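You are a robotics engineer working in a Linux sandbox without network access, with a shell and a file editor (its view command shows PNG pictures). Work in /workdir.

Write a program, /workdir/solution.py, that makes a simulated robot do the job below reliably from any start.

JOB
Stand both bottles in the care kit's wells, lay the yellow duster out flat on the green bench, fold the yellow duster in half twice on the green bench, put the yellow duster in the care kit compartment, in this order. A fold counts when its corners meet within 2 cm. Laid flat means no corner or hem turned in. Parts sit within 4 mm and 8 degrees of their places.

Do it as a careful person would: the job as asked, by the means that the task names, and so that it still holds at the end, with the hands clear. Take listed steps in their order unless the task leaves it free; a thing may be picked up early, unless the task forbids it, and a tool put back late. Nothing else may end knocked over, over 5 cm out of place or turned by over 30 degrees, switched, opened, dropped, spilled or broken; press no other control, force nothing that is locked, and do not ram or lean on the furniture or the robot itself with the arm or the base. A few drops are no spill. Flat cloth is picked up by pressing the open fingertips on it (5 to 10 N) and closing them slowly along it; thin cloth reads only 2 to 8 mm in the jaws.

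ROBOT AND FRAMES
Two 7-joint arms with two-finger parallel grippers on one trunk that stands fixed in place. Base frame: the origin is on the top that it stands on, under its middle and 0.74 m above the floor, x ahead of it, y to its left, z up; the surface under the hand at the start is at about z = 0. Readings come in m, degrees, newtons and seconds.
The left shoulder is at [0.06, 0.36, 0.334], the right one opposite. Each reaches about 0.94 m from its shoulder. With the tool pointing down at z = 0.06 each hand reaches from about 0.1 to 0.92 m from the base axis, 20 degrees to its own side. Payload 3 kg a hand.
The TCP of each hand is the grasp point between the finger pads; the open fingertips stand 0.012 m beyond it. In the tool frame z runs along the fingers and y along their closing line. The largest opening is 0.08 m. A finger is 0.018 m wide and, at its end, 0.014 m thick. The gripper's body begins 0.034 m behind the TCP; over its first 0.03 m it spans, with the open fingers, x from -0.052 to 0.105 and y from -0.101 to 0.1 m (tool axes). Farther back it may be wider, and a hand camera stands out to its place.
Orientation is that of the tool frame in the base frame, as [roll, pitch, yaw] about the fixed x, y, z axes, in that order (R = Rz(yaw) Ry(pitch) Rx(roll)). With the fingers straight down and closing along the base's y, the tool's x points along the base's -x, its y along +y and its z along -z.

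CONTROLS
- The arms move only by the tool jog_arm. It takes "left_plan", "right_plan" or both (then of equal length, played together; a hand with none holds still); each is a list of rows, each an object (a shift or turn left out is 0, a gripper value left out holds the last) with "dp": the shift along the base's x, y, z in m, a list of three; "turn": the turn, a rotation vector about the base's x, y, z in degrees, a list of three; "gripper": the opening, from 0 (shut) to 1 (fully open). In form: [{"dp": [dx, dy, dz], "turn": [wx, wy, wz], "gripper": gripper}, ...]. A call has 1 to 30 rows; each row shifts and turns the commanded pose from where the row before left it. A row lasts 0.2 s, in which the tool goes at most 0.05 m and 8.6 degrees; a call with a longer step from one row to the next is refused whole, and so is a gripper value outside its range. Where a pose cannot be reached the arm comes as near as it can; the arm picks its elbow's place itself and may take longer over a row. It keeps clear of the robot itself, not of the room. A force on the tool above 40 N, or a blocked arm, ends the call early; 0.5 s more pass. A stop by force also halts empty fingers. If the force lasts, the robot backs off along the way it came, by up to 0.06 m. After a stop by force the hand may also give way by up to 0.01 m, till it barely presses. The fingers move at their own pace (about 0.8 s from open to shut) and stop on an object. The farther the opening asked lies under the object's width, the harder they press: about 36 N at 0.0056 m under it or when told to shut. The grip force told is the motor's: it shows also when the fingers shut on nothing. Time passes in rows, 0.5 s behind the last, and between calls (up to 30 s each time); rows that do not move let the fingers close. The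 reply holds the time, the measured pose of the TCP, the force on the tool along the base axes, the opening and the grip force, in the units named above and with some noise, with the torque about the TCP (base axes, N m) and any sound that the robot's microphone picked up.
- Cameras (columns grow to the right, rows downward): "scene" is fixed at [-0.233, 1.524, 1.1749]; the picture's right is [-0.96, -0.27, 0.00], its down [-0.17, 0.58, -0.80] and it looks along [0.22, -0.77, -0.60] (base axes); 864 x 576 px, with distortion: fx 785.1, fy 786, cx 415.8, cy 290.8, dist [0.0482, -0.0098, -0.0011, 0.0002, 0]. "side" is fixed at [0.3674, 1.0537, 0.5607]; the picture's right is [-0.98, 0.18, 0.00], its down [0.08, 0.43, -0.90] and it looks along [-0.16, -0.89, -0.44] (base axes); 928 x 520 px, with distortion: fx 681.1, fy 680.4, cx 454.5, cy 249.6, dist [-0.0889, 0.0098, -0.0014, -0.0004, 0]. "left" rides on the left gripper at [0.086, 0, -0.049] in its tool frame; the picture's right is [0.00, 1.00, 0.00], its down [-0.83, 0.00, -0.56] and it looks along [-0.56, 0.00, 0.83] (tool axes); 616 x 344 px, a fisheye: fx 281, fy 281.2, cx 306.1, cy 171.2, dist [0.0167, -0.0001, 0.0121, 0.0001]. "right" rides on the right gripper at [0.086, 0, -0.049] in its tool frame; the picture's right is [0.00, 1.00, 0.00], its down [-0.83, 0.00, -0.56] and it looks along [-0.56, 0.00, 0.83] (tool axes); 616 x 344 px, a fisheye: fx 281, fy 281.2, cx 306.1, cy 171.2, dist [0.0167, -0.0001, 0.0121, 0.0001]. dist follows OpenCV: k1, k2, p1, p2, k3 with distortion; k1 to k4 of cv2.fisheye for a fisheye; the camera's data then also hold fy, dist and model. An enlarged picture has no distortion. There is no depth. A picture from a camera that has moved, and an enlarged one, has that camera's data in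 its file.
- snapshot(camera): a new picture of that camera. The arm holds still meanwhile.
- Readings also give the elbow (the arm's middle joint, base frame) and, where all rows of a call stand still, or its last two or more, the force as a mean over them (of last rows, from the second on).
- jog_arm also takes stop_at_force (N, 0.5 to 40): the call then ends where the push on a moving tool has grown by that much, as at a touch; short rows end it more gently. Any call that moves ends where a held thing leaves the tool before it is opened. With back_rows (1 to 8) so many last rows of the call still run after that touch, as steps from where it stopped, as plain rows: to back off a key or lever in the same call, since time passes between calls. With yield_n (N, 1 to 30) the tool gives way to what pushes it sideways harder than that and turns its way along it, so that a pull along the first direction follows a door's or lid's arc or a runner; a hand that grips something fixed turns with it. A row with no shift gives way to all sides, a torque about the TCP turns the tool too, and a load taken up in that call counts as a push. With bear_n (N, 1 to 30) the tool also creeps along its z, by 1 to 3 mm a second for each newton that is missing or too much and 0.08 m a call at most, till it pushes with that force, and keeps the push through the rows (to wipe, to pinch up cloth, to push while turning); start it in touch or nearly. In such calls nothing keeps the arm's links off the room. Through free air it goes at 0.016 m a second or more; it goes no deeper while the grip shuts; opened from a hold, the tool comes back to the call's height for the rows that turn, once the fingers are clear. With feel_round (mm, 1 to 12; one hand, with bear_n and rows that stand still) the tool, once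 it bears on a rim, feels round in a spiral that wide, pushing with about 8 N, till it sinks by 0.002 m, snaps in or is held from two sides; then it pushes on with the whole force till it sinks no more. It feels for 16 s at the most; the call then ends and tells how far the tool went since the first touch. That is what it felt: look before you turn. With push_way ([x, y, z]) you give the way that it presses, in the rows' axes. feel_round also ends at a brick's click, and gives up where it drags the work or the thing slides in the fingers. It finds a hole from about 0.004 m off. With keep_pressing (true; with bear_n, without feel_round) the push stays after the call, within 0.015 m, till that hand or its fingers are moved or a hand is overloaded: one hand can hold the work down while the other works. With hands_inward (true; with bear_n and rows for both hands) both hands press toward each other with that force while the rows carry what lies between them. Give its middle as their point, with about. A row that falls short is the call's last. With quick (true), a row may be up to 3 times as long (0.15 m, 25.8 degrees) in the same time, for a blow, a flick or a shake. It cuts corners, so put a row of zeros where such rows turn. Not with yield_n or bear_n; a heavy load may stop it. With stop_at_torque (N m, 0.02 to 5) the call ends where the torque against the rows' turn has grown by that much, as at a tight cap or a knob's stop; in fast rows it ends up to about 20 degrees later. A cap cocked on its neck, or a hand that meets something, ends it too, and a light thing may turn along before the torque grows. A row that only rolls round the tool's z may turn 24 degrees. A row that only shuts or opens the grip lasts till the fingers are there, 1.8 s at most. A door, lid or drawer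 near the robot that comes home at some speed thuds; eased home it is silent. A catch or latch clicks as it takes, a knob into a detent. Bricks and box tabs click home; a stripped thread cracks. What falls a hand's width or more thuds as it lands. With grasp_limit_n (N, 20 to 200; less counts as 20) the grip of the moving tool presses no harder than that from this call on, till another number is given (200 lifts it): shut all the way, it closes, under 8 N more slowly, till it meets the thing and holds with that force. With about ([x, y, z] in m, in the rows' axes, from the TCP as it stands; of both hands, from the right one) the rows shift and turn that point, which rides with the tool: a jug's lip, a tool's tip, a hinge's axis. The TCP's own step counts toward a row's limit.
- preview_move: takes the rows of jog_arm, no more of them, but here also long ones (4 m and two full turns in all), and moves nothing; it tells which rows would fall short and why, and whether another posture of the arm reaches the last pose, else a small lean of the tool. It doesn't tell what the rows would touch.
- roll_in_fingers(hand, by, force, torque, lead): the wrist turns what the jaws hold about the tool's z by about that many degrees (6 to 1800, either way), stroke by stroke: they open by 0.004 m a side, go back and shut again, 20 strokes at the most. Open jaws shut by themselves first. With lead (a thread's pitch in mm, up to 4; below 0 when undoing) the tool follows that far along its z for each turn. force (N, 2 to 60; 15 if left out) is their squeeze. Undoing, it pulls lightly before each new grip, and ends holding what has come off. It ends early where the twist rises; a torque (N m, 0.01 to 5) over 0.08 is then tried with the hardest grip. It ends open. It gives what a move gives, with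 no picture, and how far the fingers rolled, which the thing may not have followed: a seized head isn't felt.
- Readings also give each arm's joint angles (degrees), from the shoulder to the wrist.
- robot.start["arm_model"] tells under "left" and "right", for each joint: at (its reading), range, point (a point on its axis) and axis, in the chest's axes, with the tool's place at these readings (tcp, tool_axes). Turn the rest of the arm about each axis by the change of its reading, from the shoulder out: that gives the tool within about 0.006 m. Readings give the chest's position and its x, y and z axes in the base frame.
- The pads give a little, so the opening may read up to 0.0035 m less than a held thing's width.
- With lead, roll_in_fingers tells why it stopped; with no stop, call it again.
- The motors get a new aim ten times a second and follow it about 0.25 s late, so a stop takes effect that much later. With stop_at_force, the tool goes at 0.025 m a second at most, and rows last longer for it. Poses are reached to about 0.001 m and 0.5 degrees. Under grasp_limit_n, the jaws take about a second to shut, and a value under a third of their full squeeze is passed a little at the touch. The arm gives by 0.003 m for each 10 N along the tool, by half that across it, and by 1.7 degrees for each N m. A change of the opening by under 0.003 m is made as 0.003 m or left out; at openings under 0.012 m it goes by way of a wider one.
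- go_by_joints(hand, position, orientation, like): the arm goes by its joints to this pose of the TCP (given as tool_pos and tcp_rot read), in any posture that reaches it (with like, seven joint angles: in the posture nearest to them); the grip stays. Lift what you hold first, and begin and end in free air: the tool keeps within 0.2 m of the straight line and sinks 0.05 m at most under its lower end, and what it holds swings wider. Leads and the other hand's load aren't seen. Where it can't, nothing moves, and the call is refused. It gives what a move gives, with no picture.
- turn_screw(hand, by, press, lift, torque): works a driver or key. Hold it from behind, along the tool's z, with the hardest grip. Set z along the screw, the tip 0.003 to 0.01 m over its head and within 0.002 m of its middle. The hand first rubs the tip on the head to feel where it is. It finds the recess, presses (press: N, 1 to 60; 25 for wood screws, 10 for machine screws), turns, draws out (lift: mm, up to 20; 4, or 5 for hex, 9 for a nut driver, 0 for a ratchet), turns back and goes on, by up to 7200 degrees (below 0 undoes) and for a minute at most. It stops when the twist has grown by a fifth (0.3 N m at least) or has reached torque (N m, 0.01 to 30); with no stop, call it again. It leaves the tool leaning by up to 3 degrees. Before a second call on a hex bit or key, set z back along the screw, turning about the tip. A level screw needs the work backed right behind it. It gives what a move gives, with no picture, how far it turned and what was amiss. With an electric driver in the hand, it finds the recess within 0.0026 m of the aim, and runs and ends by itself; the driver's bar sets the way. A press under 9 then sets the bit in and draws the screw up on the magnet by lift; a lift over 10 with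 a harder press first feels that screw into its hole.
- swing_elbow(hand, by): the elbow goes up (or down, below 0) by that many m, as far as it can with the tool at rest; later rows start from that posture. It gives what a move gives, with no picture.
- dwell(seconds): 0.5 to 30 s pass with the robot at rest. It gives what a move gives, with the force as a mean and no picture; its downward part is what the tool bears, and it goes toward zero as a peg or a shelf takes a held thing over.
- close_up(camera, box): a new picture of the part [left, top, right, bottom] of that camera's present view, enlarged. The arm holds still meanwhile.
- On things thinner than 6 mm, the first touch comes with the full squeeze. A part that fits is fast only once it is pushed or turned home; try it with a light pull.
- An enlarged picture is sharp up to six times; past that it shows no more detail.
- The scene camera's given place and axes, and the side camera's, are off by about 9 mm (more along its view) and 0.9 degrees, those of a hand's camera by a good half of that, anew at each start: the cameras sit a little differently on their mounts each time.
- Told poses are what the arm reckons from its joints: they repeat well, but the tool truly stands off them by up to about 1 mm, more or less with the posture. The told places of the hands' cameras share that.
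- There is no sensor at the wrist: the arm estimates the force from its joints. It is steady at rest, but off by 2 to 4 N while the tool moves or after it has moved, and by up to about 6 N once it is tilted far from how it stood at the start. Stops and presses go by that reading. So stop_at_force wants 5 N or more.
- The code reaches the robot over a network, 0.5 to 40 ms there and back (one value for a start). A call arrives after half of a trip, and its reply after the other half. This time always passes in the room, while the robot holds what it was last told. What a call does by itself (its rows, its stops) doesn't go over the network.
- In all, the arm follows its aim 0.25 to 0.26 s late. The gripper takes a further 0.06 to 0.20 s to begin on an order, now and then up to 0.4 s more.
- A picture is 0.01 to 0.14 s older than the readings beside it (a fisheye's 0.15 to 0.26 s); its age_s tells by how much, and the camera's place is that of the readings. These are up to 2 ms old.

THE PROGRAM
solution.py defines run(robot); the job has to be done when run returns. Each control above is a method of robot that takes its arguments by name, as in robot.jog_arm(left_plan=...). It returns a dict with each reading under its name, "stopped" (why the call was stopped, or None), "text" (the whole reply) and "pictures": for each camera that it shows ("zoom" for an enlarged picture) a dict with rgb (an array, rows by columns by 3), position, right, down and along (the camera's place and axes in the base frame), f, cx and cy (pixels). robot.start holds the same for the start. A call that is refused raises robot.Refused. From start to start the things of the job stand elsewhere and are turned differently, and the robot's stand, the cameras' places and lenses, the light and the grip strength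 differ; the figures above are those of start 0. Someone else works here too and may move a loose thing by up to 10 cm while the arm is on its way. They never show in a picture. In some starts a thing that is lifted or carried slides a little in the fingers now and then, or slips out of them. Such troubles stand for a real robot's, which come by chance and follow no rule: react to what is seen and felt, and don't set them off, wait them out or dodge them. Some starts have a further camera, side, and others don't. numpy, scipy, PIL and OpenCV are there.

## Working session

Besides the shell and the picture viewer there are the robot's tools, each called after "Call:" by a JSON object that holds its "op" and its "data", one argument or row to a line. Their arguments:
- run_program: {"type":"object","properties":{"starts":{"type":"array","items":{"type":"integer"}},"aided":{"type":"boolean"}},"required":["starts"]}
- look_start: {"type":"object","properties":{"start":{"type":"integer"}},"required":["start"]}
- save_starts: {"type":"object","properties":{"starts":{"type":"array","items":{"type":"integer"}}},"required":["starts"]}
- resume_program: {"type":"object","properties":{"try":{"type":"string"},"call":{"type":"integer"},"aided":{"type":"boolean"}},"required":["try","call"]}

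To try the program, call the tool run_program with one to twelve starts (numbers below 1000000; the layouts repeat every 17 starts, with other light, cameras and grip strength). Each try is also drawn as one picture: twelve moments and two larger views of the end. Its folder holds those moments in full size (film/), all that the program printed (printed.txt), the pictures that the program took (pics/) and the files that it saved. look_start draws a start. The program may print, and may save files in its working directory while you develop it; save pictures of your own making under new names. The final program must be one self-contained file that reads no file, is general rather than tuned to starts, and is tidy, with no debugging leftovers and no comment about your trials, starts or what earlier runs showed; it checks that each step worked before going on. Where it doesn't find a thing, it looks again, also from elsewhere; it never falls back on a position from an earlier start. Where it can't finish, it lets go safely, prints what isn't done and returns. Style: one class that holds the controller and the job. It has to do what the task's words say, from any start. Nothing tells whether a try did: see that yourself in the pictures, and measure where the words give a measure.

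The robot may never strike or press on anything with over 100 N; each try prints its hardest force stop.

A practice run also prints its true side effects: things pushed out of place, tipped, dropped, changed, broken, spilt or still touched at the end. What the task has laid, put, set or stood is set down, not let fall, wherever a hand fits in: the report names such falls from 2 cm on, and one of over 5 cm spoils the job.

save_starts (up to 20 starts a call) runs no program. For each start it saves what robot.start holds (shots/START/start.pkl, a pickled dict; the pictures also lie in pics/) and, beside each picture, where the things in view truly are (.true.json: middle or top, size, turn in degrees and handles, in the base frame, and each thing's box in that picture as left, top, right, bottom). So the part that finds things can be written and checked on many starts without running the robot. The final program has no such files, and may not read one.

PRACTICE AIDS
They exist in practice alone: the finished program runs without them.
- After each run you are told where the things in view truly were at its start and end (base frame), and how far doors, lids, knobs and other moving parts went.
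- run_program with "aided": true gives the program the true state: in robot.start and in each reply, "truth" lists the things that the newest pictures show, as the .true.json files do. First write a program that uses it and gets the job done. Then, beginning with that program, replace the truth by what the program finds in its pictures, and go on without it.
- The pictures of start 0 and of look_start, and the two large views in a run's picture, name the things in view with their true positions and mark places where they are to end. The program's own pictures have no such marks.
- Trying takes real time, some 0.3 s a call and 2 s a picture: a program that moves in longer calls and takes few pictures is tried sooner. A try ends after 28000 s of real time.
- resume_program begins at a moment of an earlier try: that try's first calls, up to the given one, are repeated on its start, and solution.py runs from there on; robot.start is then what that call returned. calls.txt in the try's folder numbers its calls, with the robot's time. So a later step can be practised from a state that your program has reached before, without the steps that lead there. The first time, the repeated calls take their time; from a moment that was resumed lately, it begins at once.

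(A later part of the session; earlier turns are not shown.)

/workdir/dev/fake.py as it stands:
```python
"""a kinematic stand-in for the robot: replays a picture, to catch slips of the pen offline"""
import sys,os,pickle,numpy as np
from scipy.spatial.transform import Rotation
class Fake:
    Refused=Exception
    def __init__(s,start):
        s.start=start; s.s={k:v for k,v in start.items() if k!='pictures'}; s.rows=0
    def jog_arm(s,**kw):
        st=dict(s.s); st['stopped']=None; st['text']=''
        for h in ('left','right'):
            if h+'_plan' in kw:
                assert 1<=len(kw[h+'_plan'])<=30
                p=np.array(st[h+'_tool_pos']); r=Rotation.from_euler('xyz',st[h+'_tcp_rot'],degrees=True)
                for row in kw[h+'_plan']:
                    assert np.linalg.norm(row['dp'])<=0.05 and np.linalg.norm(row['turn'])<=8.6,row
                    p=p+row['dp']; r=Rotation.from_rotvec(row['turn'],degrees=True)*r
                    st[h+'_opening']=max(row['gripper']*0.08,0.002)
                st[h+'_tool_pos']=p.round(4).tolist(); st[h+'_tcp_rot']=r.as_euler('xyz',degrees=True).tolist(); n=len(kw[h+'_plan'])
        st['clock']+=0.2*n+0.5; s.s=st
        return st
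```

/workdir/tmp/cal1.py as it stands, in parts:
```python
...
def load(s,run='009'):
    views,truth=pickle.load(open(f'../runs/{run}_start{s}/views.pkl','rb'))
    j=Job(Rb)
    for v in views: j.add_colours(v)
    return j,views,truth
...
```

```bash
cd /workdir; ls runs; ls runs/012*; cat dev/e_pinch.py; cat dev/lg.py dev/mont.py; ls tmp; cat tmp/off.py
```

```text
002_start0
003_start0
003_start10
003_start13
003_start5
004_start0
004_start13
004_start3
004_start4
004_start5
004_start6
004_start8
004_start9
005_start13
006_start13
007_start13
008_start13
009_start0
009_start1
009_start12
009_start15
009_start2
009_start3
009_start4
009_start5
009_start6
009_start7
009_start8
009_start9
010_start0
010_start11
010_start13
010_start14
010_start15
010_start16
010_start3
010_start4
010_start5
010_start6
010_start8
010_start9
011_start0
011_start1
011_start11
011_start14
011_start15
011_start2
011_start3
011_start4
011_start5
011_start6
011_start7
011_start9
012_start0
012_start1
012_start11
012_start12
012_start14
012_start2
012_start3
012_start4
012_start5
012_start6
012_start7
012_start9
runs/012_start0:
calls.txt
film
film.png
j03.jpg
j05.jpg
j06.jpg
j07.jpg
j08.jpg
j09.jpg
j10.jpg
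j11.jpg
j12.jpg
j13.jpg
j15.jpg
j16.jpg
j17.jpg
j18.jpg
j19.jpg
j21.jpg
j22.jpg
log.txt
n01.jpg
n01.pkl
n02.jpg
n02.pkl
n03.jpg
n03.pkl
n04.jpg
n04.pkl
n05.jpg
n05.pkl
n06.jpg
n06.pkl
n07.jpg
n07.pkl
n08.jpg
n08.pkl
n09.jpg
n09.pkl
n10.jpg
n10.pkl
n11.jpg
n11.pkl
n12.jpg
n12.pkl
n13.jpg
n13.pkl
n14.jpg
n14.pkl
n15.jpg
n15.pkl
n16.jpg
n16.pkl
n17.jpg
n17.pkl
n18.jpg
n18.pkl
n19.jpg
n19.pkl
n20.jpg
n20.pkl
n21.jpg
n21.pkl
n22.jpg
n22.pkl
n23.jpg
n23.pkl
n24.jpg
n24.pkl
pics
printed.txt
solution.py

runs/012_start1:
calls.txt
film
film.png
j03.jpg
j04.jpg
j05.jpg
j06.jpg
log.txt
n01.jpg
n01.pkl
n02.jpg
n02.pkl
n03.jpg
n03.pkl
n04.jpg
n04.pkl
n05.jpg
n05.pkl
n06.jpg
n06.pkl
n07.jpg
n07.pkl
n08.jpg
n08.pkl
n09.jpg
n09.pkl
n10.jpg
n10.pkl
n11.jpg
n11.pkl
n12.jpg
n12.pkl
n13.jpg
n13.pkl
n14.jpg
n14.pkl
n15.jpg
n15.pkl
n16.jpg
n16.pkl
n17.jpg
n17.pkl
n18.jpg
n18.pkl
n19.jpg
n19.pkl
n20.jpg
n20.pkl
n21.jpg
n21.pkl
n22.jpg
n22.pkl
n23.jpg
n23.pkl
n24.jpg
n24.pkl
n25.jpg
n25.pkl
n26.jpg
n26.pkl
n27.jpg
n27.pkl
n28.jpg
n28.pkl
n29.jpg
n29.pkl
n30.jpg
n30.pkl
n31.jpg
n31.pkl
n32.jpg
n32.pkl
n33.jpg
n33.pkl
n34.jpg
n34.pkl
n35.jpg
n35.pkl
n36.jpg
n36.pkl
n37.jpg
n37.pkl
n38.jpg
n38.pkl
n39.jpg
n39.pkl
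n40.jpg
n40.pkl
n41.jpg
n41.pkl
n42.jpg
n42.pkl
n43.jpg
n43.pkl
n44.jpg
n44.pkl
n45.jpg
n45.pkl
n46.jpg
n46.pkl
n47.jpg
n47.pkl
n48.jpg
n48.pkl
n49.jpg
n49.pkl
n50.jpg
n50.pkl
n51.jpg
n51.pkl
n52.jpg
n52.pkl
n53.jpg
n53.pkl
n54.jpg
n54.pkl
n55.jpg
n55.pkl
n56.jpg
n56.pkl
pics
printed.txt
solution.py

runs/012_start11:
calls.txt
film
film.png
j03.jpg
j04.jpg
log.txt
n01.jpg
n01.pkl
n02.jpg
n02.pkl
n03.jpg
n03.pkl
n04.jpg
n04.pkl
n05.jpg
n05.pkl
n06.jpg
n06.pkl
n07.jpg
n07.pkl
n08.jpg
n08.pkl
n09.jpg
n09.pkl
n10.jpg
n10.pkl
n11.jpg
n11.pkl
n12.jpg
n12.pkl
n13.jpg
n13.pkl
n14.jpg
n14.pkl
n15.jpg
n15.pkl
n16.jpg
n16.pkl
n17.jpg
n17.pkl
n18.jpg
n18.pkl
n19.jpg
n19.pkl
n20.jpg
n20.pkl
n21.jpg
n21.pkl
pics
printed.txt
solution.py

runs/012_start12:
calls.txt
film
film.png
j04.jpg
j05.jpg
j06.jpg
j07.jpg
j12.jpg
j13.jpg
j14.jpg
j16.jpg
j17.jpg
j18.jpg
j19.jpg
j21.jpg
j22.jpg
j23.jpg
log.txt
n01.jpg
n01.pkl
n02.jpg
n02.pkl
n03.jpg
n03.pkl
n04.jpg
n04.pkl
n05.jpg
n05.pkl
n06.jpg
n06.pkl
n07.jpg
n07.pkl
n08.jpg
n08.pkl
n09.jpg
n09.pkl
n10.jpg
n10.pkl
n11.jpg
n11.pkl
n12.jpg
n12.pkl
n13.jpg
n13.pkl
n14.jpg
n14.pkl
n15.jpg
n15.pkl
n16.jpg
n16.pkl
n17.jpg
n17.pkl
n18.jpg
n18.pkl
n19.jpg
n19.pkl
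n20.jpg
n20.pkl
n21.jpg
n21.pkl
n22.jpg
n22.pkl
n23.jpg
n23.pkl
n24.jpg
n24.pkl
pics
printed.txt
solution.py

runs/012_start14:
calls.txt
film
film.png
j07.jpg
j09.jpg
j14.jpg
j15.jpg
log.txt
n01.jpg
n01.pkl
n02.jpg
n02.pkl
n03.jpg
n03.pkl
n04.jpg
n04.pkl
n05.jpg
n05.pkl
n06.jpg
n06.pkl
n07.jpg
n07.pkl
n08.jpg
n08.pkl
n09.jpg
n09.pkl
n10.jpg
n10.pkl
n11.jpg
n11.pkl
n12.jpg
n12.pkl
n13.jpg
n13.pkl
n14.jpg
n14.pkl
n15.jpg
n15.pkl
n16.jpg
n16.pkl
n17.jpg
n17.pkl
n18.jpg
n18.pkl
pics
printed.txt
solution.py

runs/012_start2:
calls.txt
film
film.png
j06.jpg
j07.jpg
j08.jpg
j12.jpg
j13.jpg
j14.jpg
log.txt
n01.jpg
n01.pkl
n02.jpg
n02.pkl
n03.jpg
n03.pkl
n04.jpg
n04.pkl
n05.jpg
n05.pkl
n06.jpg
n06.pkl
n07.jpg
n07.pkl
n08.jpg
n08.pkl
n09.jpg
n09.pkl
n10.jpg
n10.pkl
n11.jpg
n11.pkl
n12.jpg
n12.pkl
n13.jpg
n13.pkl
n14.jpg
n14.pkl
n15.jpg
n15.pkl
n16.jpg
n16.pkl
n17.jpg
n17.pkl
pics
printed.txt
solution.py

runs/012_start3:
calls.txt
film
film.png
j03.jpg
j05.jpg
j06.jpg
j07.jpg
j08.jpg
j12.jpg
j13.jpg
j15.jpg
j16.jpg
j17.jpg
j18.jpg
log.txt
n01.jpg
n01.pkl
n02.jpg
n02.pkl
n03.jpg
n03.pkl
n04.jpg
n04.pkl
n05.jpg
n05.pkl
n06.jpg
n06.pkl
n07.jpg
n07.pkl
n08.jpg
n08.pkl
n09.jpg
n09.pkl
n10.jpg
n10.pkl
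n11.jpg
n11.pkl
n12.jpg
n12.pkl
n13.jpg
n13.pkl
n14.jpg
n14.pkl
n15.jpg
n15.pkl
n16.jpg
n16.pkl
n17.jpg
n17.pkl
n18.jpg
n18.pkl
n19.jpg
n19.pkl
n20.jpg
n20.pkl
pics
printed.txt
solution.py

runs/012_start4:
calls.txt
film
film.png
j03.jpg
j04.jpg
j05.jpg
j06.jpg
j08.jpg
j09.jpg
j10.jpg
j11.jpg
j15.jpg
j16.jpg
j17.jpg
j18.jpg
j19.jpg
j22.jpg
log.txt
n01.jpg
n01.pkl
n02.jpg
n02.pkl
n03.jpg
n03.pkl
n04.jpg
n04.pkl
n05.jpg
n05.pkl
n06.jpg
n06.pkl
n07.jpg
n07.pkl
n08.jpg
n08.pkl
n09.jpg
n09.pkl
n10.jpg
n10.pkl
n11.jpg
n11.pkl
n12.jpg
n12.pkl
n13.jpg
n13.pkl
n14.jpg
n14.pkl
n15.jpg
n15.pkl
n16.jpg
n16.pkl
n17.jpg
n17.pkl
n18.jpg
n18.pkl
n19.jpg
n19.pkl
n20.jpg
n20.pkl
n21.jpg
n21.pkl
n22.jpg
n22.pkl
n23.jpg
n23.pkl
pics
printed.txt
solution.py

runs/012_start5:
calls.txt
film
film.png
j11.jpg
j12.jpg
j13.jpg
j14.jpg
j15.jpg
j16.jpg
j17.jpg
j18.jpg
j21.jpg
j22.jpg
log.txt
n01.jpg
n01.pkl
n02.jpg
n02.pkl
n03.jpg
n03.pkl
n04.jpg
n04.pkl
n05.jpg
n05.pkl
n06.jpg
n06.pkl
n07.jpg
n07.pkl
n08.jpg
n08.pkl
n09.jpg
n09.pkl
n10.jpg
n10.pkl
n11.jpg
n11.pkl
n12.jpg
n12.pkl
n13.jpg
n13.pkl
n14.jpg
n14.pkl
n15.jpg
n15.pkl
n16.jpg
n16.pkl
n17.jpg
n17.pkl
n18.jpg
n18.pkl
n19.jpg
n19.pkl
n20.jpg
n20.pkl
n21.jpg
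n21.pkl
n22.jpg
n22.pkl
n23.jpg
n23.pkl
pics
printed.txt
solution.py

runs/012_start6:
calls.txt
film
film.png
j07.jpg
j08.jpg
j09.jpg
j11.jpg
j13.jpg
j14.jpg
j15.jpg
j16.jpg
j17.jpg
j18.jpg
j19.jpg
log.txt
n01.jpg
n01.pkl
n02.jpg
n02.pkl
n03.jpg
n03.pkl
n04.jpg
n04.pkl
n05.jpg
n05.pkl
n06.jpg
n06.pkl
n07.jpg
n07.pkl
n08.jpg
n08.pkl
n09.jpg
n09.pkl
n10.jpg
n10.pkl
n11.jpg
n11.pkl
n12.jpg
n12.pkl
n13.jpg
n13.pkl
n14.jpg
n14.pkl
n15.jpg
n15.pkl
n16.jpg
n16.pkl
n17.jpg
n17.pkl
n18.jpg
n18.pkl
n19.jpg
n19.pkl
n20.jpg
n20.pkl
pics
printed.txt
solution.py

runs/012_start7:
calls.txt
film
film.png
j03.jpg
j06.jpg
j07.jpg
j09.jpg
j10.jpg
j11.jpg
j12.jpg
j13.jpg
j14.jpg
j17.jpg
j18.jpg
log.txt
n01.jpg
n01.pkl
n02.jpg
n02.pkl
n03.jpg
n03.pkl
n04.jpg
n04.pkl
n05.jpg
n05.pkl
n06.jpg
n06.pkl
n07.jpg
n07.pkl
n08.jpg
n08.pkl
n09.jpg
n09.pkl
n10.jpg
n10.pkl
n11.jpg
n11.pkl
n12.jpg
n12.pkl
n13.jpg
n13.pkl
n14.jpg
n14.pkl
n15.jpg
n15.pkl
n16.jpg
n16.pkl
n17.jpg
n17.pkl
n18.jpg
n18.pkl
n19.jpg
n19.pkl
n20.jpg
n20.pkl
n21.jpg
n21.pkl
pics
printed.txt
solution.py

runs/012_start9:
calls.txt
film
film.png
j03.jpg
j04.jpg
log.txt
n01.jpg
n01.pkl
n02.jpg
n02.pkl
n03.jpg
n03.pkl
n04.jpg
n04.pkl
n05.jpg
n05.pkl
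n06.jpg
n06.pkl
n07.jpg
n07.pkl
n08.jpg
n08.pkl
n09.jpg
n09.pkl
n10.jpg
n10.pkl
n11.jpg
n11.pkl
n12.jpg
n12.pkl
n13.jpg
n13.pkl
n14.jpg
n14.pkl
n15.jpg
n15.pkl
n16.jpg
n16.pkl
n17.jpg
n17.pkl
n18.jpg
n18.pkl
n19.jpg
n19.pkl
n20.jpg
n20.pkl
n21.jpg
n21.pkl
n22.jpg
n22.pkl
n23.jpg
n23.pkl
n24.jpg
n24.pkl
n25.jpg
n25.pkl
n26.jpg
n26.pkl
n27.jpg
n27.pkl
n28.jpg
n28.pkl
n29.jpg
n29.pkl
n30.jpg
n30.pkl
n31.jpg
n31.pkl
n32.jpg
n32.pkl
n33.jpg
n33.pkl
n34.jpg
n34.pkl
n35.jpg
n35.pkl
n36.jpg
n36.pkl
n37.jpg
n37.pkl
n38.jpg
n38.pkl
n39.jpg
n39.pkl
n40.jpg
n40.pkl
n41.jpg
n41.pkl
pics
printed.txt
solution.py

import random
def trial(j, d, corner, rng):
    P = dict(mode=rng.choice(['along', 'diag']), w=rng.choice([0.018, 0.026, 0.038]), b=rng.choice([0.003, 0.007, 0.012]),
             press=rng.choice([0.0015, 0.003, 'bear']), close=rng.choice(['direct', 'limit', 'asym']), rel=rng.choice(['plain', 'back', 'unpinch']))
    side = rng.choice([0, 1]); w, b = P['w'], P['b']
    u, o = corner['sides'][side], corner['sides'][1 - side]
    if P['mode'] == 'diag':
        u = unit(u + o); b += 0.003; g = corner['point'] + (b + w / 2) * u
    else:
        g = corner['point'] + (b + w / 2) * u + 0.009 * o
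    pose = pose_of(g, 0.014, bearing(u) - 90, opening=w)
    cost, _, legs = j.plan_tracks([(0, [np.array([pose, changed(pose, z=0.07)])], [0])])
    if cost > 6: return False
    (h, pose), = legs[0].items()
    j.note('trial', legs[0], cost)
    j.hover(legs[1])
    z0 = j.touch_height(pose)
    j.move({h: changed(pose, z=z0 + 0.008)}, {h: changed(pose, z=z0 + 0.004), 'step': 0.004}, {'rows': 1})
    f0, t0 = np.array(j.state[h + '_wrist_force']), np.array(j.state[h + '_torque'])
    opts = {}
    if P['press'] == 'bear':
        j.move({h: j.aim[h], 'rows': 5}, bear_n=8)
        zc = j.aim[h][2] - 0.0024
        opts['bear_n'] = 8
    else:
        zc = z0 + 0.002 - P['press']
        j.move({h: changed(pose, z=zc)}, step=0.0015)
    m = j.measured(h); f1, t1 = np.array(j.state[h + '_wrist_force']) - f0, np.array(j.state[h + '_torque']) - t0
    tilt = rotation_of(m).apply([0, 0, 1])[:2] @ u     # >0: fingers point inward, so the inner finger is higher
    lever = np.cross([*u, 0], [0, 0, 1]) @ t1 / max(f1[2], 1)
    a = j.aim[h]; c0 = j.state['clock']
    if P['close'] == 'asym':
        ok = j.move(*({h: changed(a, xy=a[:2] + u * w / 2 * k, opening=w * (1 - k) if w * (1 - k) > 0.0125 else 0.0)} for k in (0.25, 0.5, 0.75, 1)), {'rows': 2}, grasp_limit_n=200, **opts)
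    else:
        ok = j.move({h: changed(a, opening=0.0)}, {'rows': 2}, grasp_limit_n=60 if P['close'] == 'limit' else 200, **opts)
    o1, g1, dt = j.state[h + '_opening'], j.state[h + '_finger_force'], j.state['clock'] - c0
    if not ok: j.move({h: changed(j.aim[h], opening=0.0)}, {'rows': 2})
    z = j.robot.close_up(camera=h, box=[246, 210, 366, 330])['pictures']['zoom']['rgb']
    a = j.aim[h]
    j.move({h: changed(a, xy=a[:2] + 0.015 * u, z=0.06, opening=0.0)}, step=0.02)
    o2, g2 = j.state[h + '_opening'], j.state[h + '_finger_force']
    held = o2 > 0.0008
    im = cv2.resize(z[..., ::-1], (300, 300), interpolation=cv2.INTER_AREA)
    cv2.putText(im, f"{j.robot.id}.{j.count} {P['mode']} w{w*1000:.0f} b{P['b']*1000:.0f} {P['press']} {P['close']}", (3, 272), 0, 0.5, (255, 255, 255), 1, cv2.LINE_AA)
    cv2.putText(im, f"{'HELD' if held else 'FAIL'} {o2} {P['rel']}", (3, 292), 0, 0.55, (255, 255, 255) if held else (0, 0, 255), 2, cv2.LINE_AA)
    cv2.imwrite(f'j{j.count:02d}.jpg', im)
    a = changed(a, opening=0.0)
    if held:
        if P['rel'] == 'plain':
            low = changed(a, z=z0 + 0.005)
        else:
            low = changed(a, xy=g - u * w / 2 * (P['rel'] == 'back') + u * (w / 2 - 0.004) * (P['rel'] == 'unpinch'), z=z0 + (0.005 if P['rel'] == 'back' else 0.0005))
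        j.move({h: changed(low, xy=low[:2] - 0.008 * u * (P['rel'] == 'unpinch'), z=z0 + 0.014), 'step': 0.02}, {h: low, 'step': 0.003})
        if P['rel'] == 'unpinch':
            wide = w + 0.008
            j.move(*({h: changed(low, xy=low[:2] - u * wide / 2 * k, opening=max(wide * k, 0.013))} for k in (0.33, 0.66, 1)), {'rows': 2})
        else:
            j.move({h: changed(low, opening=0.036)})
    j.move({h: changed(j.aim[h], z=0.08, opening=0.04)})
    log('TRIAL', repr(dict(P, id=j.robot.id, n=j.count, h=h, yaw=round(float(pose[3])), pitch=float(pose[4]), z=round(float(m[2] - z0), 4), zc=round(float(zc - z0), 4), F=round(float(f1[2]), 1), tilt=round(float(np.degrees(tilt)), 2),
        lever=round(float(lever), 3), ok=bool(ok), o1=o1, g1=g1, dt=round(dt, 1), o2=o2, g2=g2, held=bool(held), corner=corner['point'].round(4).tolist(), u=u.round(3).tolist())))
    j.last_hand = h
    return True

def run(robot):
    j = Job(Spy(robot)); j.trailing = None; j.last_hand = LEFT
    rng = random.Random(j.robot.id + 100)
    j.survey()
    near = np.array([0.36, 0.28]); moves = 0; count = 0
    while time.time() - j.robot.t0 < 1300:
        try:
            d = j.duster = j.see_duster(near); near = d['middle']
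            j.map_bench([d['view']])
            C = np.array(j.robot.truth['yellow duster']['own_corners'])
            clean = []
            for c in d['corners']:
                dist = np.linalg.norm(C[:, :2] - c['point'], axis=1); k = np.argsort(dist)
                if dist[k[0]] < 0.007 and C[k[0], 2] < 0.003 and dist[k[1]] > 0.05 and 70 < c['angle'] < 110 and c['rough'] < 0.05 and min(c['runs']) > 0.05:
                    clean.append(c)
                c['rough'] = 1 if dist[k[0]] > 0.016 or moves < 2 else min(c['rough'], 0.03)
            rng.shuffle(clean)
            if moves >= 2 and count < (4 if d['area'] < 0.9 else 10) and any(trial(j, d, c, rng) for c in clean):
                count += 1
                continue
            near = j.open_up(d); moves += 1; count = 0
        except Trouble as t:
            log('RES trouble', t)
            j.drop_cloth() if any(j.aim[h][6] == 0 for h in HANDS) else j.move({h: changed(j.aim[h], z=max(j.aim[h][2], 0.2)) for h in HANDS})
            j.raise_elbows()
    j.note('end')
import sys,re,glob
pat=sys.argv[2] if len(sys.argv)>2 else 'RES|!!'
for f in sorted(glob.glob(sys.argv[1]+'/log.txt')):
    print('===',f.split('/')[1])
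    for l in open(f):
        if 'changed by as much' in l: continue
        if re.search(pat,l):
            l=l.rstrip().replace('; the commanded pose is now the measured one','').replace(' (the readings are from after the stop)','').replace('out of reach, approached as far as the arm can','OOR').replace('the force on the tool passed its limit at','F>').replace('array','').replace('stopped in ','')
            l=re.sub(r'\s+',' ',l)
            print(l[:int(sys.argv[3]) if len(sys.argv)>3 else 220])
import sys, glob, cv2, numpy as np, os
def mont(files, out='/workdir/tmp/a.png', cols=3, w=520, h=None, labels=None):
    ims = []
    for i, f in enumerate(files):
        im = cv2.imread(f) if isinstance(f, str) else f
        s = w / im.shape[1]
        if h: s = min(s, h / im.shape[0])
        im = cv2.resize(im, None, fx=s, fy=s, interpolation=cv2.INTER_AREA if s < 1 else cv2.INTER_CUBIC)
        lab = labels[i] if labels else ((f.split('/')[-3] if 'runs' in f and f.count('/') >= 3 else f.split('/')[-2])[-12:] + ' ' + os.path.basename(f)[:-4] if isinstance(f, str) else '')
        cv2.putText(im, lab, (3, 14), 0, 0.45, (255, 255, 255), 1, cv2.LINE_AA)
        ims.append(im)
    rows = []
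    for i in range(0, len(ims), cols):
        r = ims[i:i + cols]; H = max(m.shape[0] for m in r)
        row = np.zeros((H, w * cols, 3), np.uint8)
        for j, m in enumerate(r): row[:m.shape[0], j * w:j * w + m.shape[1]] = m[:, :w]
        rows.append(row)
    cv2.imwrite(out, np.vstack(rows))
if __name__ == '__main__':
    a = sys.argv[1:]
    cols, w = int(a[0]), int(a[1])
    mont([f for g in a[2:] for f in sorted(glob.glob(g))], cols=cols, w=w, h=w)
a.png
b.png
bot0.py
cal0.py
cal1.py
col0.py
det0.py
det1.py
elb.py
kit0.py
log.txt
n01.jpg
n01.pkl
off.py
off1.py
off2.py
plan0.py
rel.py
sc0.png
sc1.png
tr.py
import sys,os,pickle,glob,time,numpy as np,cv2
os.chdir('/workdir/tmp'); sys.path[:0]=['/workdir','/workdir/dev']
import solution; from solution import *
from fake import Fake
from mont import mont
def loadn(f):
    d=pickle.load(open(f,'rb')); sid=int(f.split('start')[1].split('/')[0])
    st=pickle.load(open(f'/workdir/shots/{sid if sid<20 else 0}/start.pkl','rb'))
    j=Job(Spy(Fake(st))); j.trailing=None
    j.kit,j.bottles,j.walls,j.room,j.camera_error,j.bench_colour=d['kit'],d['bottles'],d['walls'],d['room'].astype(np.float32),d['err'],d['bench']
    j.robot.truth['yellow duster']=d['truth']
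    v=d['view']; j.add_colours(v); v['smooth'][v['hidden'],3]=0
    m=j.cloth_mask(v,0.001); o=max(cv2.findContours(m,cv2.RETR_EXTERNAL,cv2.CHAIN_APPROX_NONE)[0],key=len); o=MAP_ORIGIN+0.001*o[:,0,::-1]
    j.duster=j.described(v,o)
    j.aim={h:j.resting(h) for h in HANDS}
    for h in HANDS:
        j.robot.r.s[h+'_tool_pos']=j.aim[h][:3].tolist(); j.robot.r.s[h+'_tcp_rot']=rotation_of(j.aim[h]).as_euler('xyz',degrees=True).tolist()
    j.raise_elbows=lambda:None
    return j,j.duster,d
```

```bash
cd /workdir; python3 dev/lg.py 'runs/012_start*' 'RES elbow|RES refused' 260 | head -60
```

```text
=== 012_start0
RES elbow right [-0.012 -0.453 0.639] ([-0.079, -0.3912, 0.6279], [27.0, -38.5, 25.3, 158.8, 18.0, 58.4, 18.3]) -> [-0.0621, -0.408, 0.633] [33.2, -37.0, 19.1, 159.1, 13.4, 57.3, 21.9]
RES elbow right [-0.052 -0.348 0.641] ([-0.0339, -0.2578, 0.6299], [-33.4, -38.0, 23.5, 148.7, 11.9, 77.2, -19.5]) -> [-0.04, -0.2799, 0.6349] [-27.0, -36.6, 18.0, 148.9, 8.6, 76.5, -16.3]
RES elbow right [ 0.136 -0.16 0.581] ([0.2579, -0.212, 0.5472], [23.4, 37.8, 43.7, 122.8, -44.6, 36.7, 52.4]) -> [0.1908, -0.1801, 0.5731] [46.4, 29.1, 21.2, 124.9, -20.4, 29.1, 36.7]
RES elbow right [ 0.132 -0.152 0.576] ([0.2011, -0.1759, 0.5642], [43.7, 31.7, 25.7, 122.1, -25.7, 31.6, 43.0]) -> [0.173, -0.164, 0.5699] [54.5, 29.5, 15.3, 122.8, -15.1, 29.7, 35.8]
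RES elbow right [ 0.117 -0.15 0.578] ([0.229, -0.1831, 0.55], [33.9, 36.4, 39.2, 121.7, -40.9, 35.5, 60.7]) -> [0.1829, -0.1668, 0.5671] [49.1, 30.8, 24.1, 123.2, -25.0, 30.5, 50.4]
RES elbow right [ 0.111 -0.177 0.6 ] ([0.1849, -0.1968, 0.5881], [39.9, 26.0, 33.1, 127.6, -26.3, 33.1, 95.8]) -> [0.1561, -0.1869, 0.5941] [52.2, 23.3, 21.3, 128.3, -16.4, 31.1, 89.0]
RES elbow right [ 0.133 -0.157 0.58 ] ([0.1989, -0.1772, 0.5661], [44.3, 31.0, 24.7, 123.6, -25.1, 30.4, 88.4]) -> [0.17, -0.165, 0.5721] [55.4, 28.9, 14.2, 124.2, -14.2, 28.5, 81.0]
RES elbow right [-0.052 -0.348 0.641] ([-0.0561, -0.4249, 0.6319], [16.8, -37.2, -20.8, 149.1, -12.9, 76.6, 4.9]) -> [-0.0549, -0.394, 0.6379] [7.7, -35.6, -12.8, 149.3, -8.5, 75.6, 0.5]
RES elbow left [-0.026 0.452 0.636] ([-0.1101, 0.359, 0.613], [13.2, -43.5, 28.8, 150.4, 11.6, 95.4, -61.4]) -> [-0.068, 0.4111, 0.6301] [30.1, -38.9, 14.4, 150.7, 5.1, 93.9, -51.8]
RES elbow right [ 0.007 -0.471 0.637] ([-0.06, -0.434, 0.629], [42.0, -39.2, 18.3, 152.0, 3.6, 71.8, -52.3]) -> [-0.033, -0.4512, 0.634] [51.0, -37.7, 10.3, 152.0, -1.4, 71.7, -47.5]
=== 012_start1
RES elbow right [-0.02 -0.468 0.632] ([-0.0901, -0.414, 0.6189], [31.9, -42.0, 24.0, 160.0, 25.1, 68.4, 38.1]) -> [-0.069, -0.431, 0.6261] [38.5, -40.4, 17.7, 160.3, 20.8, 66.6, 41.7]
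RES elbow right [-0.052 -0.348 0.641] ([-0.0549, -0.422, 0.6329], [15.9, -36.9, -19.9, 148.5, -11.8, 77.2, 4.6]) -> [-0.0541, -0.391, 0.6379] [6.8, -35.4, -11.9, 148.6, -7.4, 76.4, 0.2]
RES elbow right [-0.006 -0.47 0.635] ([-0.077, -0.4319, 0.6218], [39.7, -41.3, 23.2, 158.7, 27.1, 79.1, 25.4]) -> [-0.0599, -0.443, 0.6261] [45.0, -40.1, 18.3, 159.0, 24.5, 77.5, 28.1]
RES elbow right [-0.052 -0.348 0.641] ([-0.0588, -0.4209, 0.6323], [15.2, -37.5, -19.6, 147.7, -11.7, 78.6, 3.8]) -> [-0.0582, -0.3881, 0.6372] [5.6, -35.9, -11.3, 147.9, -7.2, 77.7, -0.9]
RES elbow right [-0.054 -0.346 0.64 ] ([-0.0509, -0.5129, 0.5998], [38.4, -45.9, -38.5, 146.9, -24.9, 84.0, 17.6]) -> [-0.0581, -0.3991, 0.6358] [8.7, -36.3, -14.2, 148.1, -9.3, 78.0, 1.2]
RES elbow right [-0.052 -0.348 0.641] ([-0.0441, -0.5269, 0.5949], [42.0, -47.1, -41.2, 147.5, -27.1, 83.7, 20.5]) -> [-0.054, -0.3802, 0.639] [3.6, -35.2, -9.1, 149.0, -6.5, 76.3, -0.6]
RES elbow right [-0.052 -0.348 0.641] ([-0.0481, -0.513, 0.6021], [38.8, -45.4, -38.7, 147.6, -24.5, 82.5, 18.1]) -> [-0.0559, -0.399, 0.6366] [9.2, -35.9, -14.1, 148.8, -8.7, 76.8, 1.8]
RES elbow right [ 0.12 -0.302 0.65 ] ([0.176, -0.355, 0.639], [-42.6, 14.9, 89.5, 147.8, 6.6, 30.4, -90.3]) -> [0.162, -0.341, 0.6442] [-42.1, 11.4, 89.9, 147.6, 13.4, 31.1, -95.2]
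RES elbow right [-0.059 -0.408 0.635] ([0.0009, -0.526, 0.6089], [-124.9, 43.9, 145.4, 162.5, -27.3, 57.1, -10.3]) -> [-0.0203, -0.487, 0.624] [-135.2, 40.3, 155.9, 163.2, -18.3, 54.1, -17.4]
RES elbow right [-0.072 -0.372 0.633] ([-0.0419, -0.5189, 0.5999], [-137.2, 46.6, 145.0, 154.9, -26.4, 74.2, 8.0]) -> [-0.061, -0.444, 0.625] [-155.7, 40.4, 161.4, 155.9, -14.4, 69.5, -3.2]
RES elbow right [-0.052 -0.348 0.641] ([-0.052, -0.4829, 0.6149], [-148.2, 41.9, 146.9, 147.9, -20.2, 80.3, 13.4]) -> [-0.0561, -0.433, 0.6311] [-161.1, 37.7, 157.7, 148.5, -13.3, 77.8, 6.3]
RES elbow right [-0.071 -0.385 0.632] ([-0.0279, -0.5322, 0.597], [-131.8, 47.3, 143.5, 157.8, -28.7, 70.3, 5.0]) -> [-0.0532, -0.4609, 0.6228] [-149.1, 41.0, 159.4, 158.9, -16.3, 65.3, -6.0]
RES elbow right [-0.052 -0.348 0.641] ([-0.048, -0.521, 0.597], [-139.7, 46.7, 140.0, 147.6, -25.6, 82.8, 18.9]) -> [-0.0569, -0.425, 0.6322] [-163.4, 37.5, 159.3, 148.7, -12.3, 77.3, 5.1]
RES elbow right [-0.072 -0.387 0.632] ([-0.033, -0.519, 0.604], [-134.6, 45.7, 146.5, 158.7, -26.5, 67.8, 1.9]) -> [-0.0489, -0.4739, 0.62] [-145.7, 41.8, 156.9, 159.4, -18.4, 64.6, -5.2]
RES elbow right [-0.054 -0.349 0.64 ] ([-0.0482, -0.5141, 0.6011], [-140.9, 45.7, 141.4, 148.3, -24.9, 81.4, 17.0]) -> [-0.056, -0.4489, 0.6261] [-156.7, 39.2, 154.2, 149.2, -15.7, 77.3, 7.6]
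RES elbow right [-0.052 -0.348 0.641] ([-0.055, -0.4601, 0.6228], [-153.9, 39.9, 151.5, 148.3, -17.1, 78.9, 9.7]) -> [-0.0559, -0.436, 0.63] [-160.2, 38.0, 156.9, 148.5, -13.7, 77.8, 6.6]
RES elbow right [-0.072 -0.382 0.632] ([-0.035, -0.5188, 0.6029], [-135.4, 45.9, 146.1, 157.4, -26.3, 70.1, 3.6]) -> [-0.0509, -0.47, 0.6209] [-147.3, 41.6, 156.9, 158.1, -18.0, 66.8, -3.9]
RES elbow right [-0.052 -0.348 0.641] ([-0.05, -0.504, 0.6061], [-143.3, 44.3, 143.0, 147.7, -23.1, 81.6, 16.1]) -> [-0.0559, -0.428, 0.6319] [-162.6, 37.4, 158.9, 148.6, -12.5, 77.5, 5.2]
RES elbow right [-0.072 -0.388 0.632] ([-0.0261, -0.5329, 0.5981], [-131.0, 47.2, 143.7, 158.6, -28.7, 68.9, 3.3]) -> [-0.052, -0.4617, 0.6228] [-148.4, 41.0, 159.8, 159.6, -16.0, 63.9, -7.8]
RES elbow right [-0.052 -0.348 0.641] ([-0.0471, -0.5199, 0.5979], [-139.8, 46.4, 140.2, 147.5, -25.4, 82.8, 18.7]) -> [-0.055, -0.455, 0.624] [-155.4, 39.5, 152.6, 148.3, -16.3, 78.6, 9.3]
RES elbow right [-0.071 -0.374 0.633] ([-0.0401, -0.5198, 0.601], [-136.5, 46.4, 144.9, 155.7, -26.5, 72.9, 7.2]) -> [-0.061, -0.4379, 0.6269] [-156.7, 39.9, 163.0, 156.8, -13.2, 67.9, -5.0]
RES elbow right [-0.052 -0.348 0.641] ([-0.0529, -0.4729, 0.6189], [-150.5, 41.0, 148.8, 148.0, -18.9, 79.8, 11.9]) -> [-0.0551, -0.4511, 0.626] [-156.1, 39.0, 153.4, 148.3, -15.9, 78.6, 8.7]
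RES elbow right [-0.072 -0.377 0.633] ([-0.0389, -0.5201, 0.6011], [-136.2, 46.3, 145.2, 156.4, -26.6, 72.1, 5.9]) -> [-0.061, -0.4399, 0.6272] [-155.9, 40.1, 163.2, 157.5, -13.4, 67.2, -6.2]
RES elbow right [-0.052 -0.348 0.641] ([-0.053, -0.4739, 0.6181], [-150.3, 41.1, 148.6, 148.1, -19.2, 79.7, 12.0]) -> [-0.0551, -0.4491, 0.6261] [-156.6, 38.9, 153.8, 148.4, -15.8, 78.4, 8.5]
RES elbow right [-0.072 -0.377 0.633] ([-0.0388, -0.5178, 0.6018], [-136.7, 46.1, 145.6, 156.5, -26.2, 71.8, 5.7]) -> [-0.0538, -0.468, 0.62] [-148.6, 41.7, 156.3, 157.2, -18.1, 68.5, -1.7]
RES elbow right [-0.052 -0.348 0.641] ([-0.0489, -0.5062, 0.6051], [-142.9, 44.5, 142.6, 147.7, -23.5, 81.8, 16.3]) -> [-0.056, -0.4269, 0.6319] [-162.7, 37.4, 158.9, 148.6, -12.5, 77.5, 5.4]
RES elbow right [-0.073 -0.386 0.632] ([-0.028, -0.532, 0.597], [-131.6, 47.3, 143.8, 158.2, -28.4, 69.5, 4.0]) -> [-0.053, -0.4609, 0.623] [-148.9, 41.1, 159.9, 159.3, -15.8, 64.5, -7.1]
RES elbow right [-0.052 -0.348 0.641] ([-0.0471, -0.5199, 0.598], [-139.8, 46.4, 140.1, 147.7, -25.5, 82.4, 18.7]) -> [-0.0551, -0.4572, 0.6241] [-154.9, 39.7, 152.2, 148.4, -16.6, 78.5, 9.5]
RES elbow right [-0.071 -0.374 0.633] ([-0.0409, -0.5161, 0.6031], [-137.5, 46.0, 145.6, 155.8, -26.0, 72.6, 6.3]) -> [-0.0551, -0.4659, 0.6209] [-149.7, 41.5, 156.4, 156.5, -17.9, 69.2, -1.2]
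RES elbow right [-0.052 -0.348 0.641] ([-0.0492, -0.504, 0.6059], [-143.1, 44.2, 142.8, 147.7, -23.2, 81.7, 16.4]) -> [-0.055, -0.4279, 0.632] [-162.4, 37.3, 158.8, 148.5, -12.6, 77.6, 5.4]
RES elbow right [-0.07 -0.387 0.633] ([-0.03, -0.5219, 0.6032], [-133.6, 45.8, 145.4, 158.9, -27.6, 67.9, 2.0]) -> [-0.047, -0.4758, 0.6201] [-145.0, 41.6, 156.1, 159.6, -19.3, 64.5, -5.2]
RES elbow right [-0.058 -0.351 0.639] ([-0.0492, -0.513, 0.601], [-141.0, 45.8, 142.4, 149.4, -24.8, 80.7, 16.0]) -> [-0.0589, -0.4369, 0.628] [-159.7, 38.8, 157.9, 150.3, -14.0, 76.2, 5.1]
RES elbow right [-0.052 -0.348 0.641] ([-0.055, -0.4459, 0.6271], [-157.5, 38.7, 154.6, 148.4, -15.2, 78.2, 7.8]) -> [-0.056, -0.426, 0.6319] [-163.0, 37.3, 159.4, 148.6, -12.3, 77.3, 5.3]
RES elbow right [-0.066 -0.384 0.635] ([-0.027, -0.522, 0.6042], [-133.5, 45.3, 144.5, 158.6, -28.9, 68.7, 2.9]) -> [-0.0519, -0.4431, 0.6289] [-153.3, 39.1, 163.2, 159.7, -15.0, 63.4, -9.2]
RES elbow right [-0.052 -0.348 0.641] ([-0.0489, -0.503, 0.6062], [-143.3, 44.2, 143.0, 147.7, -23.2, 81.6, 16.2]) -> [-0.056, -0.4291, 0.6321] [-162.2, 37.5, 158.7, 148.5, -12.7, 77.5, 5.4]
RES elbow right [-0.071 -0.387 0.632] ([-0.0289, -0.5239, 0.6019], [-133.1, 45.9, 145.2, 159.1, -27.4, 67.3, 1.1]) -> [-0.0459, -0.4779, 0.62] [-144.2, 41.8, 155.6, 159.8, -19.2, 63.9, -6.0]
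RES elbow right [-0.057 -0.352 0.639] ([-0.044, -0.5279, 0.5939], [-137.5, 47.4, 139.8, 149.0, -26.9, 82.1, 18.0]) -> [-0.0581, -0.425, 0.631] [-162.8, 37.8, 160.6, 150.2, -12.3, 75.8, 3.1]
RES elbow right [-0.052 -0.348 0.641] ([-0.055, -0.4351, 0.6299], [-160.3, 37.9, 157.1, 148.3, -13.8, 77.9, 6.6]) -> [-0.055, -0.4351, 0.6299] [-160.3, 37.9, 157.1, 148.3, -13.8, 77.9, 6.6]
RES elbow right [-0.071 -0.382 0.633] ([-0.0351, -0.518, 0.6041], [-135.4, 45.7, 146.0, 157.4, -26.5, 69.9, 3.8]) -> [-0.0508, -0.4691, 0.621] [-147.5, 41.4, 157.0, 158.2, -18.1, 66.4, -3.8]
RES elbow right [-0.052 -0.348 0.641] ([-0.0501, -0.5039, 0.6061], [-143.3, 44.5, 142.9, 147.8, -23.2, 81.7, 16.2]) -> [-0.057, -0.427, 0.6323] [-162.7, 37.5, 158.9, 148.6, -12.5, 77.5, 5.2]
RES elbow right [-0.072 -0.387 0.632] ([-0.027, -0.5321, 0.598], [-131.5, 47.2, 143.8, 158.3, -28.3, 69.3, 3.9]) -> [-0.0531, -0.4611, 0.623] [-148.9, 41.0, 160.0, 159.4, -15.7, 64.4, -7.2]
RES elbow right [-0.052 -0.348 0.641] ([-0.0469, -0.52, 0.5981], [-139.8, 46.4, 140.2, 147.6, -25.5, 82.6, 18.5]) -> [-0.0561, -0.4559, 0.6241] [-155.2, 39.6, 152.4, 148.4, -16.6, 78.5, 9.2]
RES elbow right [-0.072 -0.373 0.633] ([-0.0421, -0.519, 0.601], [-137.1, 46.5, 144.8, 156.1, -26.5, 72.5, 6.6]) -> [-0.063, -0.4361, 0.6268] [-157.6, 39.9, 163.4, 157.2, -12.9, 67.5, -5.8]
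RES elbow right [-0.052 -0.348 0.641] ([-0.0539, -0.4721, 0.6187], [-151.0, 41.0, 149.0, 148.2, -18.7, 79.5, 11.5]) -> [-0.0559, -0.448, 0.627] [-157.1, 38.9, 154.2, 148.4, -15.4, 78.2, 8.1]
RES elbow right [-0.072 -0.377 0.633] ([-0.038, -0.52, 0.601], [-136.1, 46.3, 145.3, 156.6, -26.7, 71.8, 5.9]) -> [-0.061, -0.4391, 0.627] [-156.0, 40.0, 163.5, 157.6, -13.2, 66.8, -6.2]
RES elbow right [-0.052 -0.348 0.641] ([-0.0532, -0.4749, 0.6181], [-150.2, 41.2, 148.5, 148.0, -19.2, 79.9, 12.0]) -> [-0.055, -0.4509, 0.626] [-156.2, 39.1, 153.6, 148.3, -16.0, 78.6, 8.6]
RES elbow right [-0.072 -0.376 0.633] ([-0.04, -0.5172, 0.6031], [-136.8, 46.0, 145.8, 156.2, -25.8, 72.0, 5.9]) -> [-0.0541, -0.4671, 0.621] [-149.1, 41.6, 156.7, 156.9, -17.5, 68.6, -1.8]
RES elbow right [-0.052 -0.348 0.641] ([-0.0488, -0.505, 0.606], [-143.0, 44.4, 142.7, 147.7, -23.2, 81.9, 16.3]) -> [-0.0559, -0.4271, 0.6319] [-162.7, 37.4, 159.0, 148.6, -12.4, 77.6, 5.1]Traceback (most recent call last):
  File "/workdir/dev/lg.py", line 10, in <module>
    print(l[:int(sys.argv[3]) if len(sys.argv)>3 else 220])
    ~~~~~^^^^^^^^^^^^^^^^^^^^^^^^^^^^^^^^^^^^^^^^^^^^^^^^^^
BrokenPipeError: [Errno 32] Broken pipe
```

```bash
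cd /workdir; ls runs/012_start2/pics | head -5; ls runs/012_start2/pics | wc -l; ls runs/012_start2/film; head -c 600 runs/012_start2/calls.txt; python3 - <<'E'
import json,glob
for s in (2,4,6):
    f=glob.glob(f'shots/{s}/pics/*scene*.true.json')
    T=json.load(open(f[0]))
    T=T if isinstance(T,list) else T.get('things',T)
    for t in T:
        if 'brush' in t['name']: print(s,t)
E
```

```text
000_left.json
000_left.png
000_right.json
000_right.png
000_scene.json
68
00_0s.png
01_32s.png
02_49s.png
03_76s.png
04_95s.png
05_126s.png
06_154s.png
07_200s.png
08_239s.png
09_302s.png
10_354s.png
11_436s.png
1 1.6 s jog_arm
2 1.6 s close_up
3 1.7 s close_up
4 4.3 s jog_arm
5 4.3 s close_up
6 4.4 s close_up
7 7.8 s jog_arm
8 7.8 s close_up
9 7.9 s close_up
10 9.7 s jog_arm
11 9.7 s close_up
12 9.8 s close_up
13 14.7 s jog_arm
14 14.7 s close_up
15 17.6 s jog_arm
16 18.5 s jog_arm
17 20.7 s jog_arm
18 21.4 s jog_arm
19 22.3 s jog_arm
20 23.3 s jog_arm
21 24.2 s jog_arm
22 25.2 s jog_arm
23 31.8 s jog_arm
24 33.1 s jog_arm
25 35.0 s jog_arm
26 37.8 s jog_arm
27 37.9 s close_up
28 43.0 s jog_arm
29 44.0 s jog_arm
30 45.6 s jog_arm
31 47.2 s jog_arm
32 47.9 s jog_arm
33 48.8 s jog_arm
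34 49.7 s jog_arm2 {'name': 'hand brush', 'centre': [0.67, -0.01, 0.039], 'size': [0.284, 0.036, 0.078], 'yaw': -86.0, 'tilt': 0, 'foot_top_z': [0.0, 0.078], 'handles': [[0.664, 0.074, 0.063]], 'box': [234, 250, 245, 257]}
4 {'name': 'hand brush', 'centre': [0.67, -0.11, 0.039], 'size': [0.284, 0.036, 0.078], 'yaw': -86.0, 'tilt': 0, 'foot_top_z': [0.0, 0.078], 'handles': [[0.664, -0.025, 0.063]], 'box': [128, 160, 166, 252]}
6 {'name': 'hand brush', 'centre': [0.67, -0.11, 0.039], 'size': [0.284, 0.036, 0.078], 'yaw': -86.0, 'tilt': 0, 'foot_top_z': [0.0, 0.078], 'handles': [[0.664, -0.026, 0.063]], 'box': [278, 222, 291, 240]}
```

```bash
cd /workdir; python3 dev/mont.py 4 400 'runs/012_start2/film/*.png'
```

```text
(no output)
```

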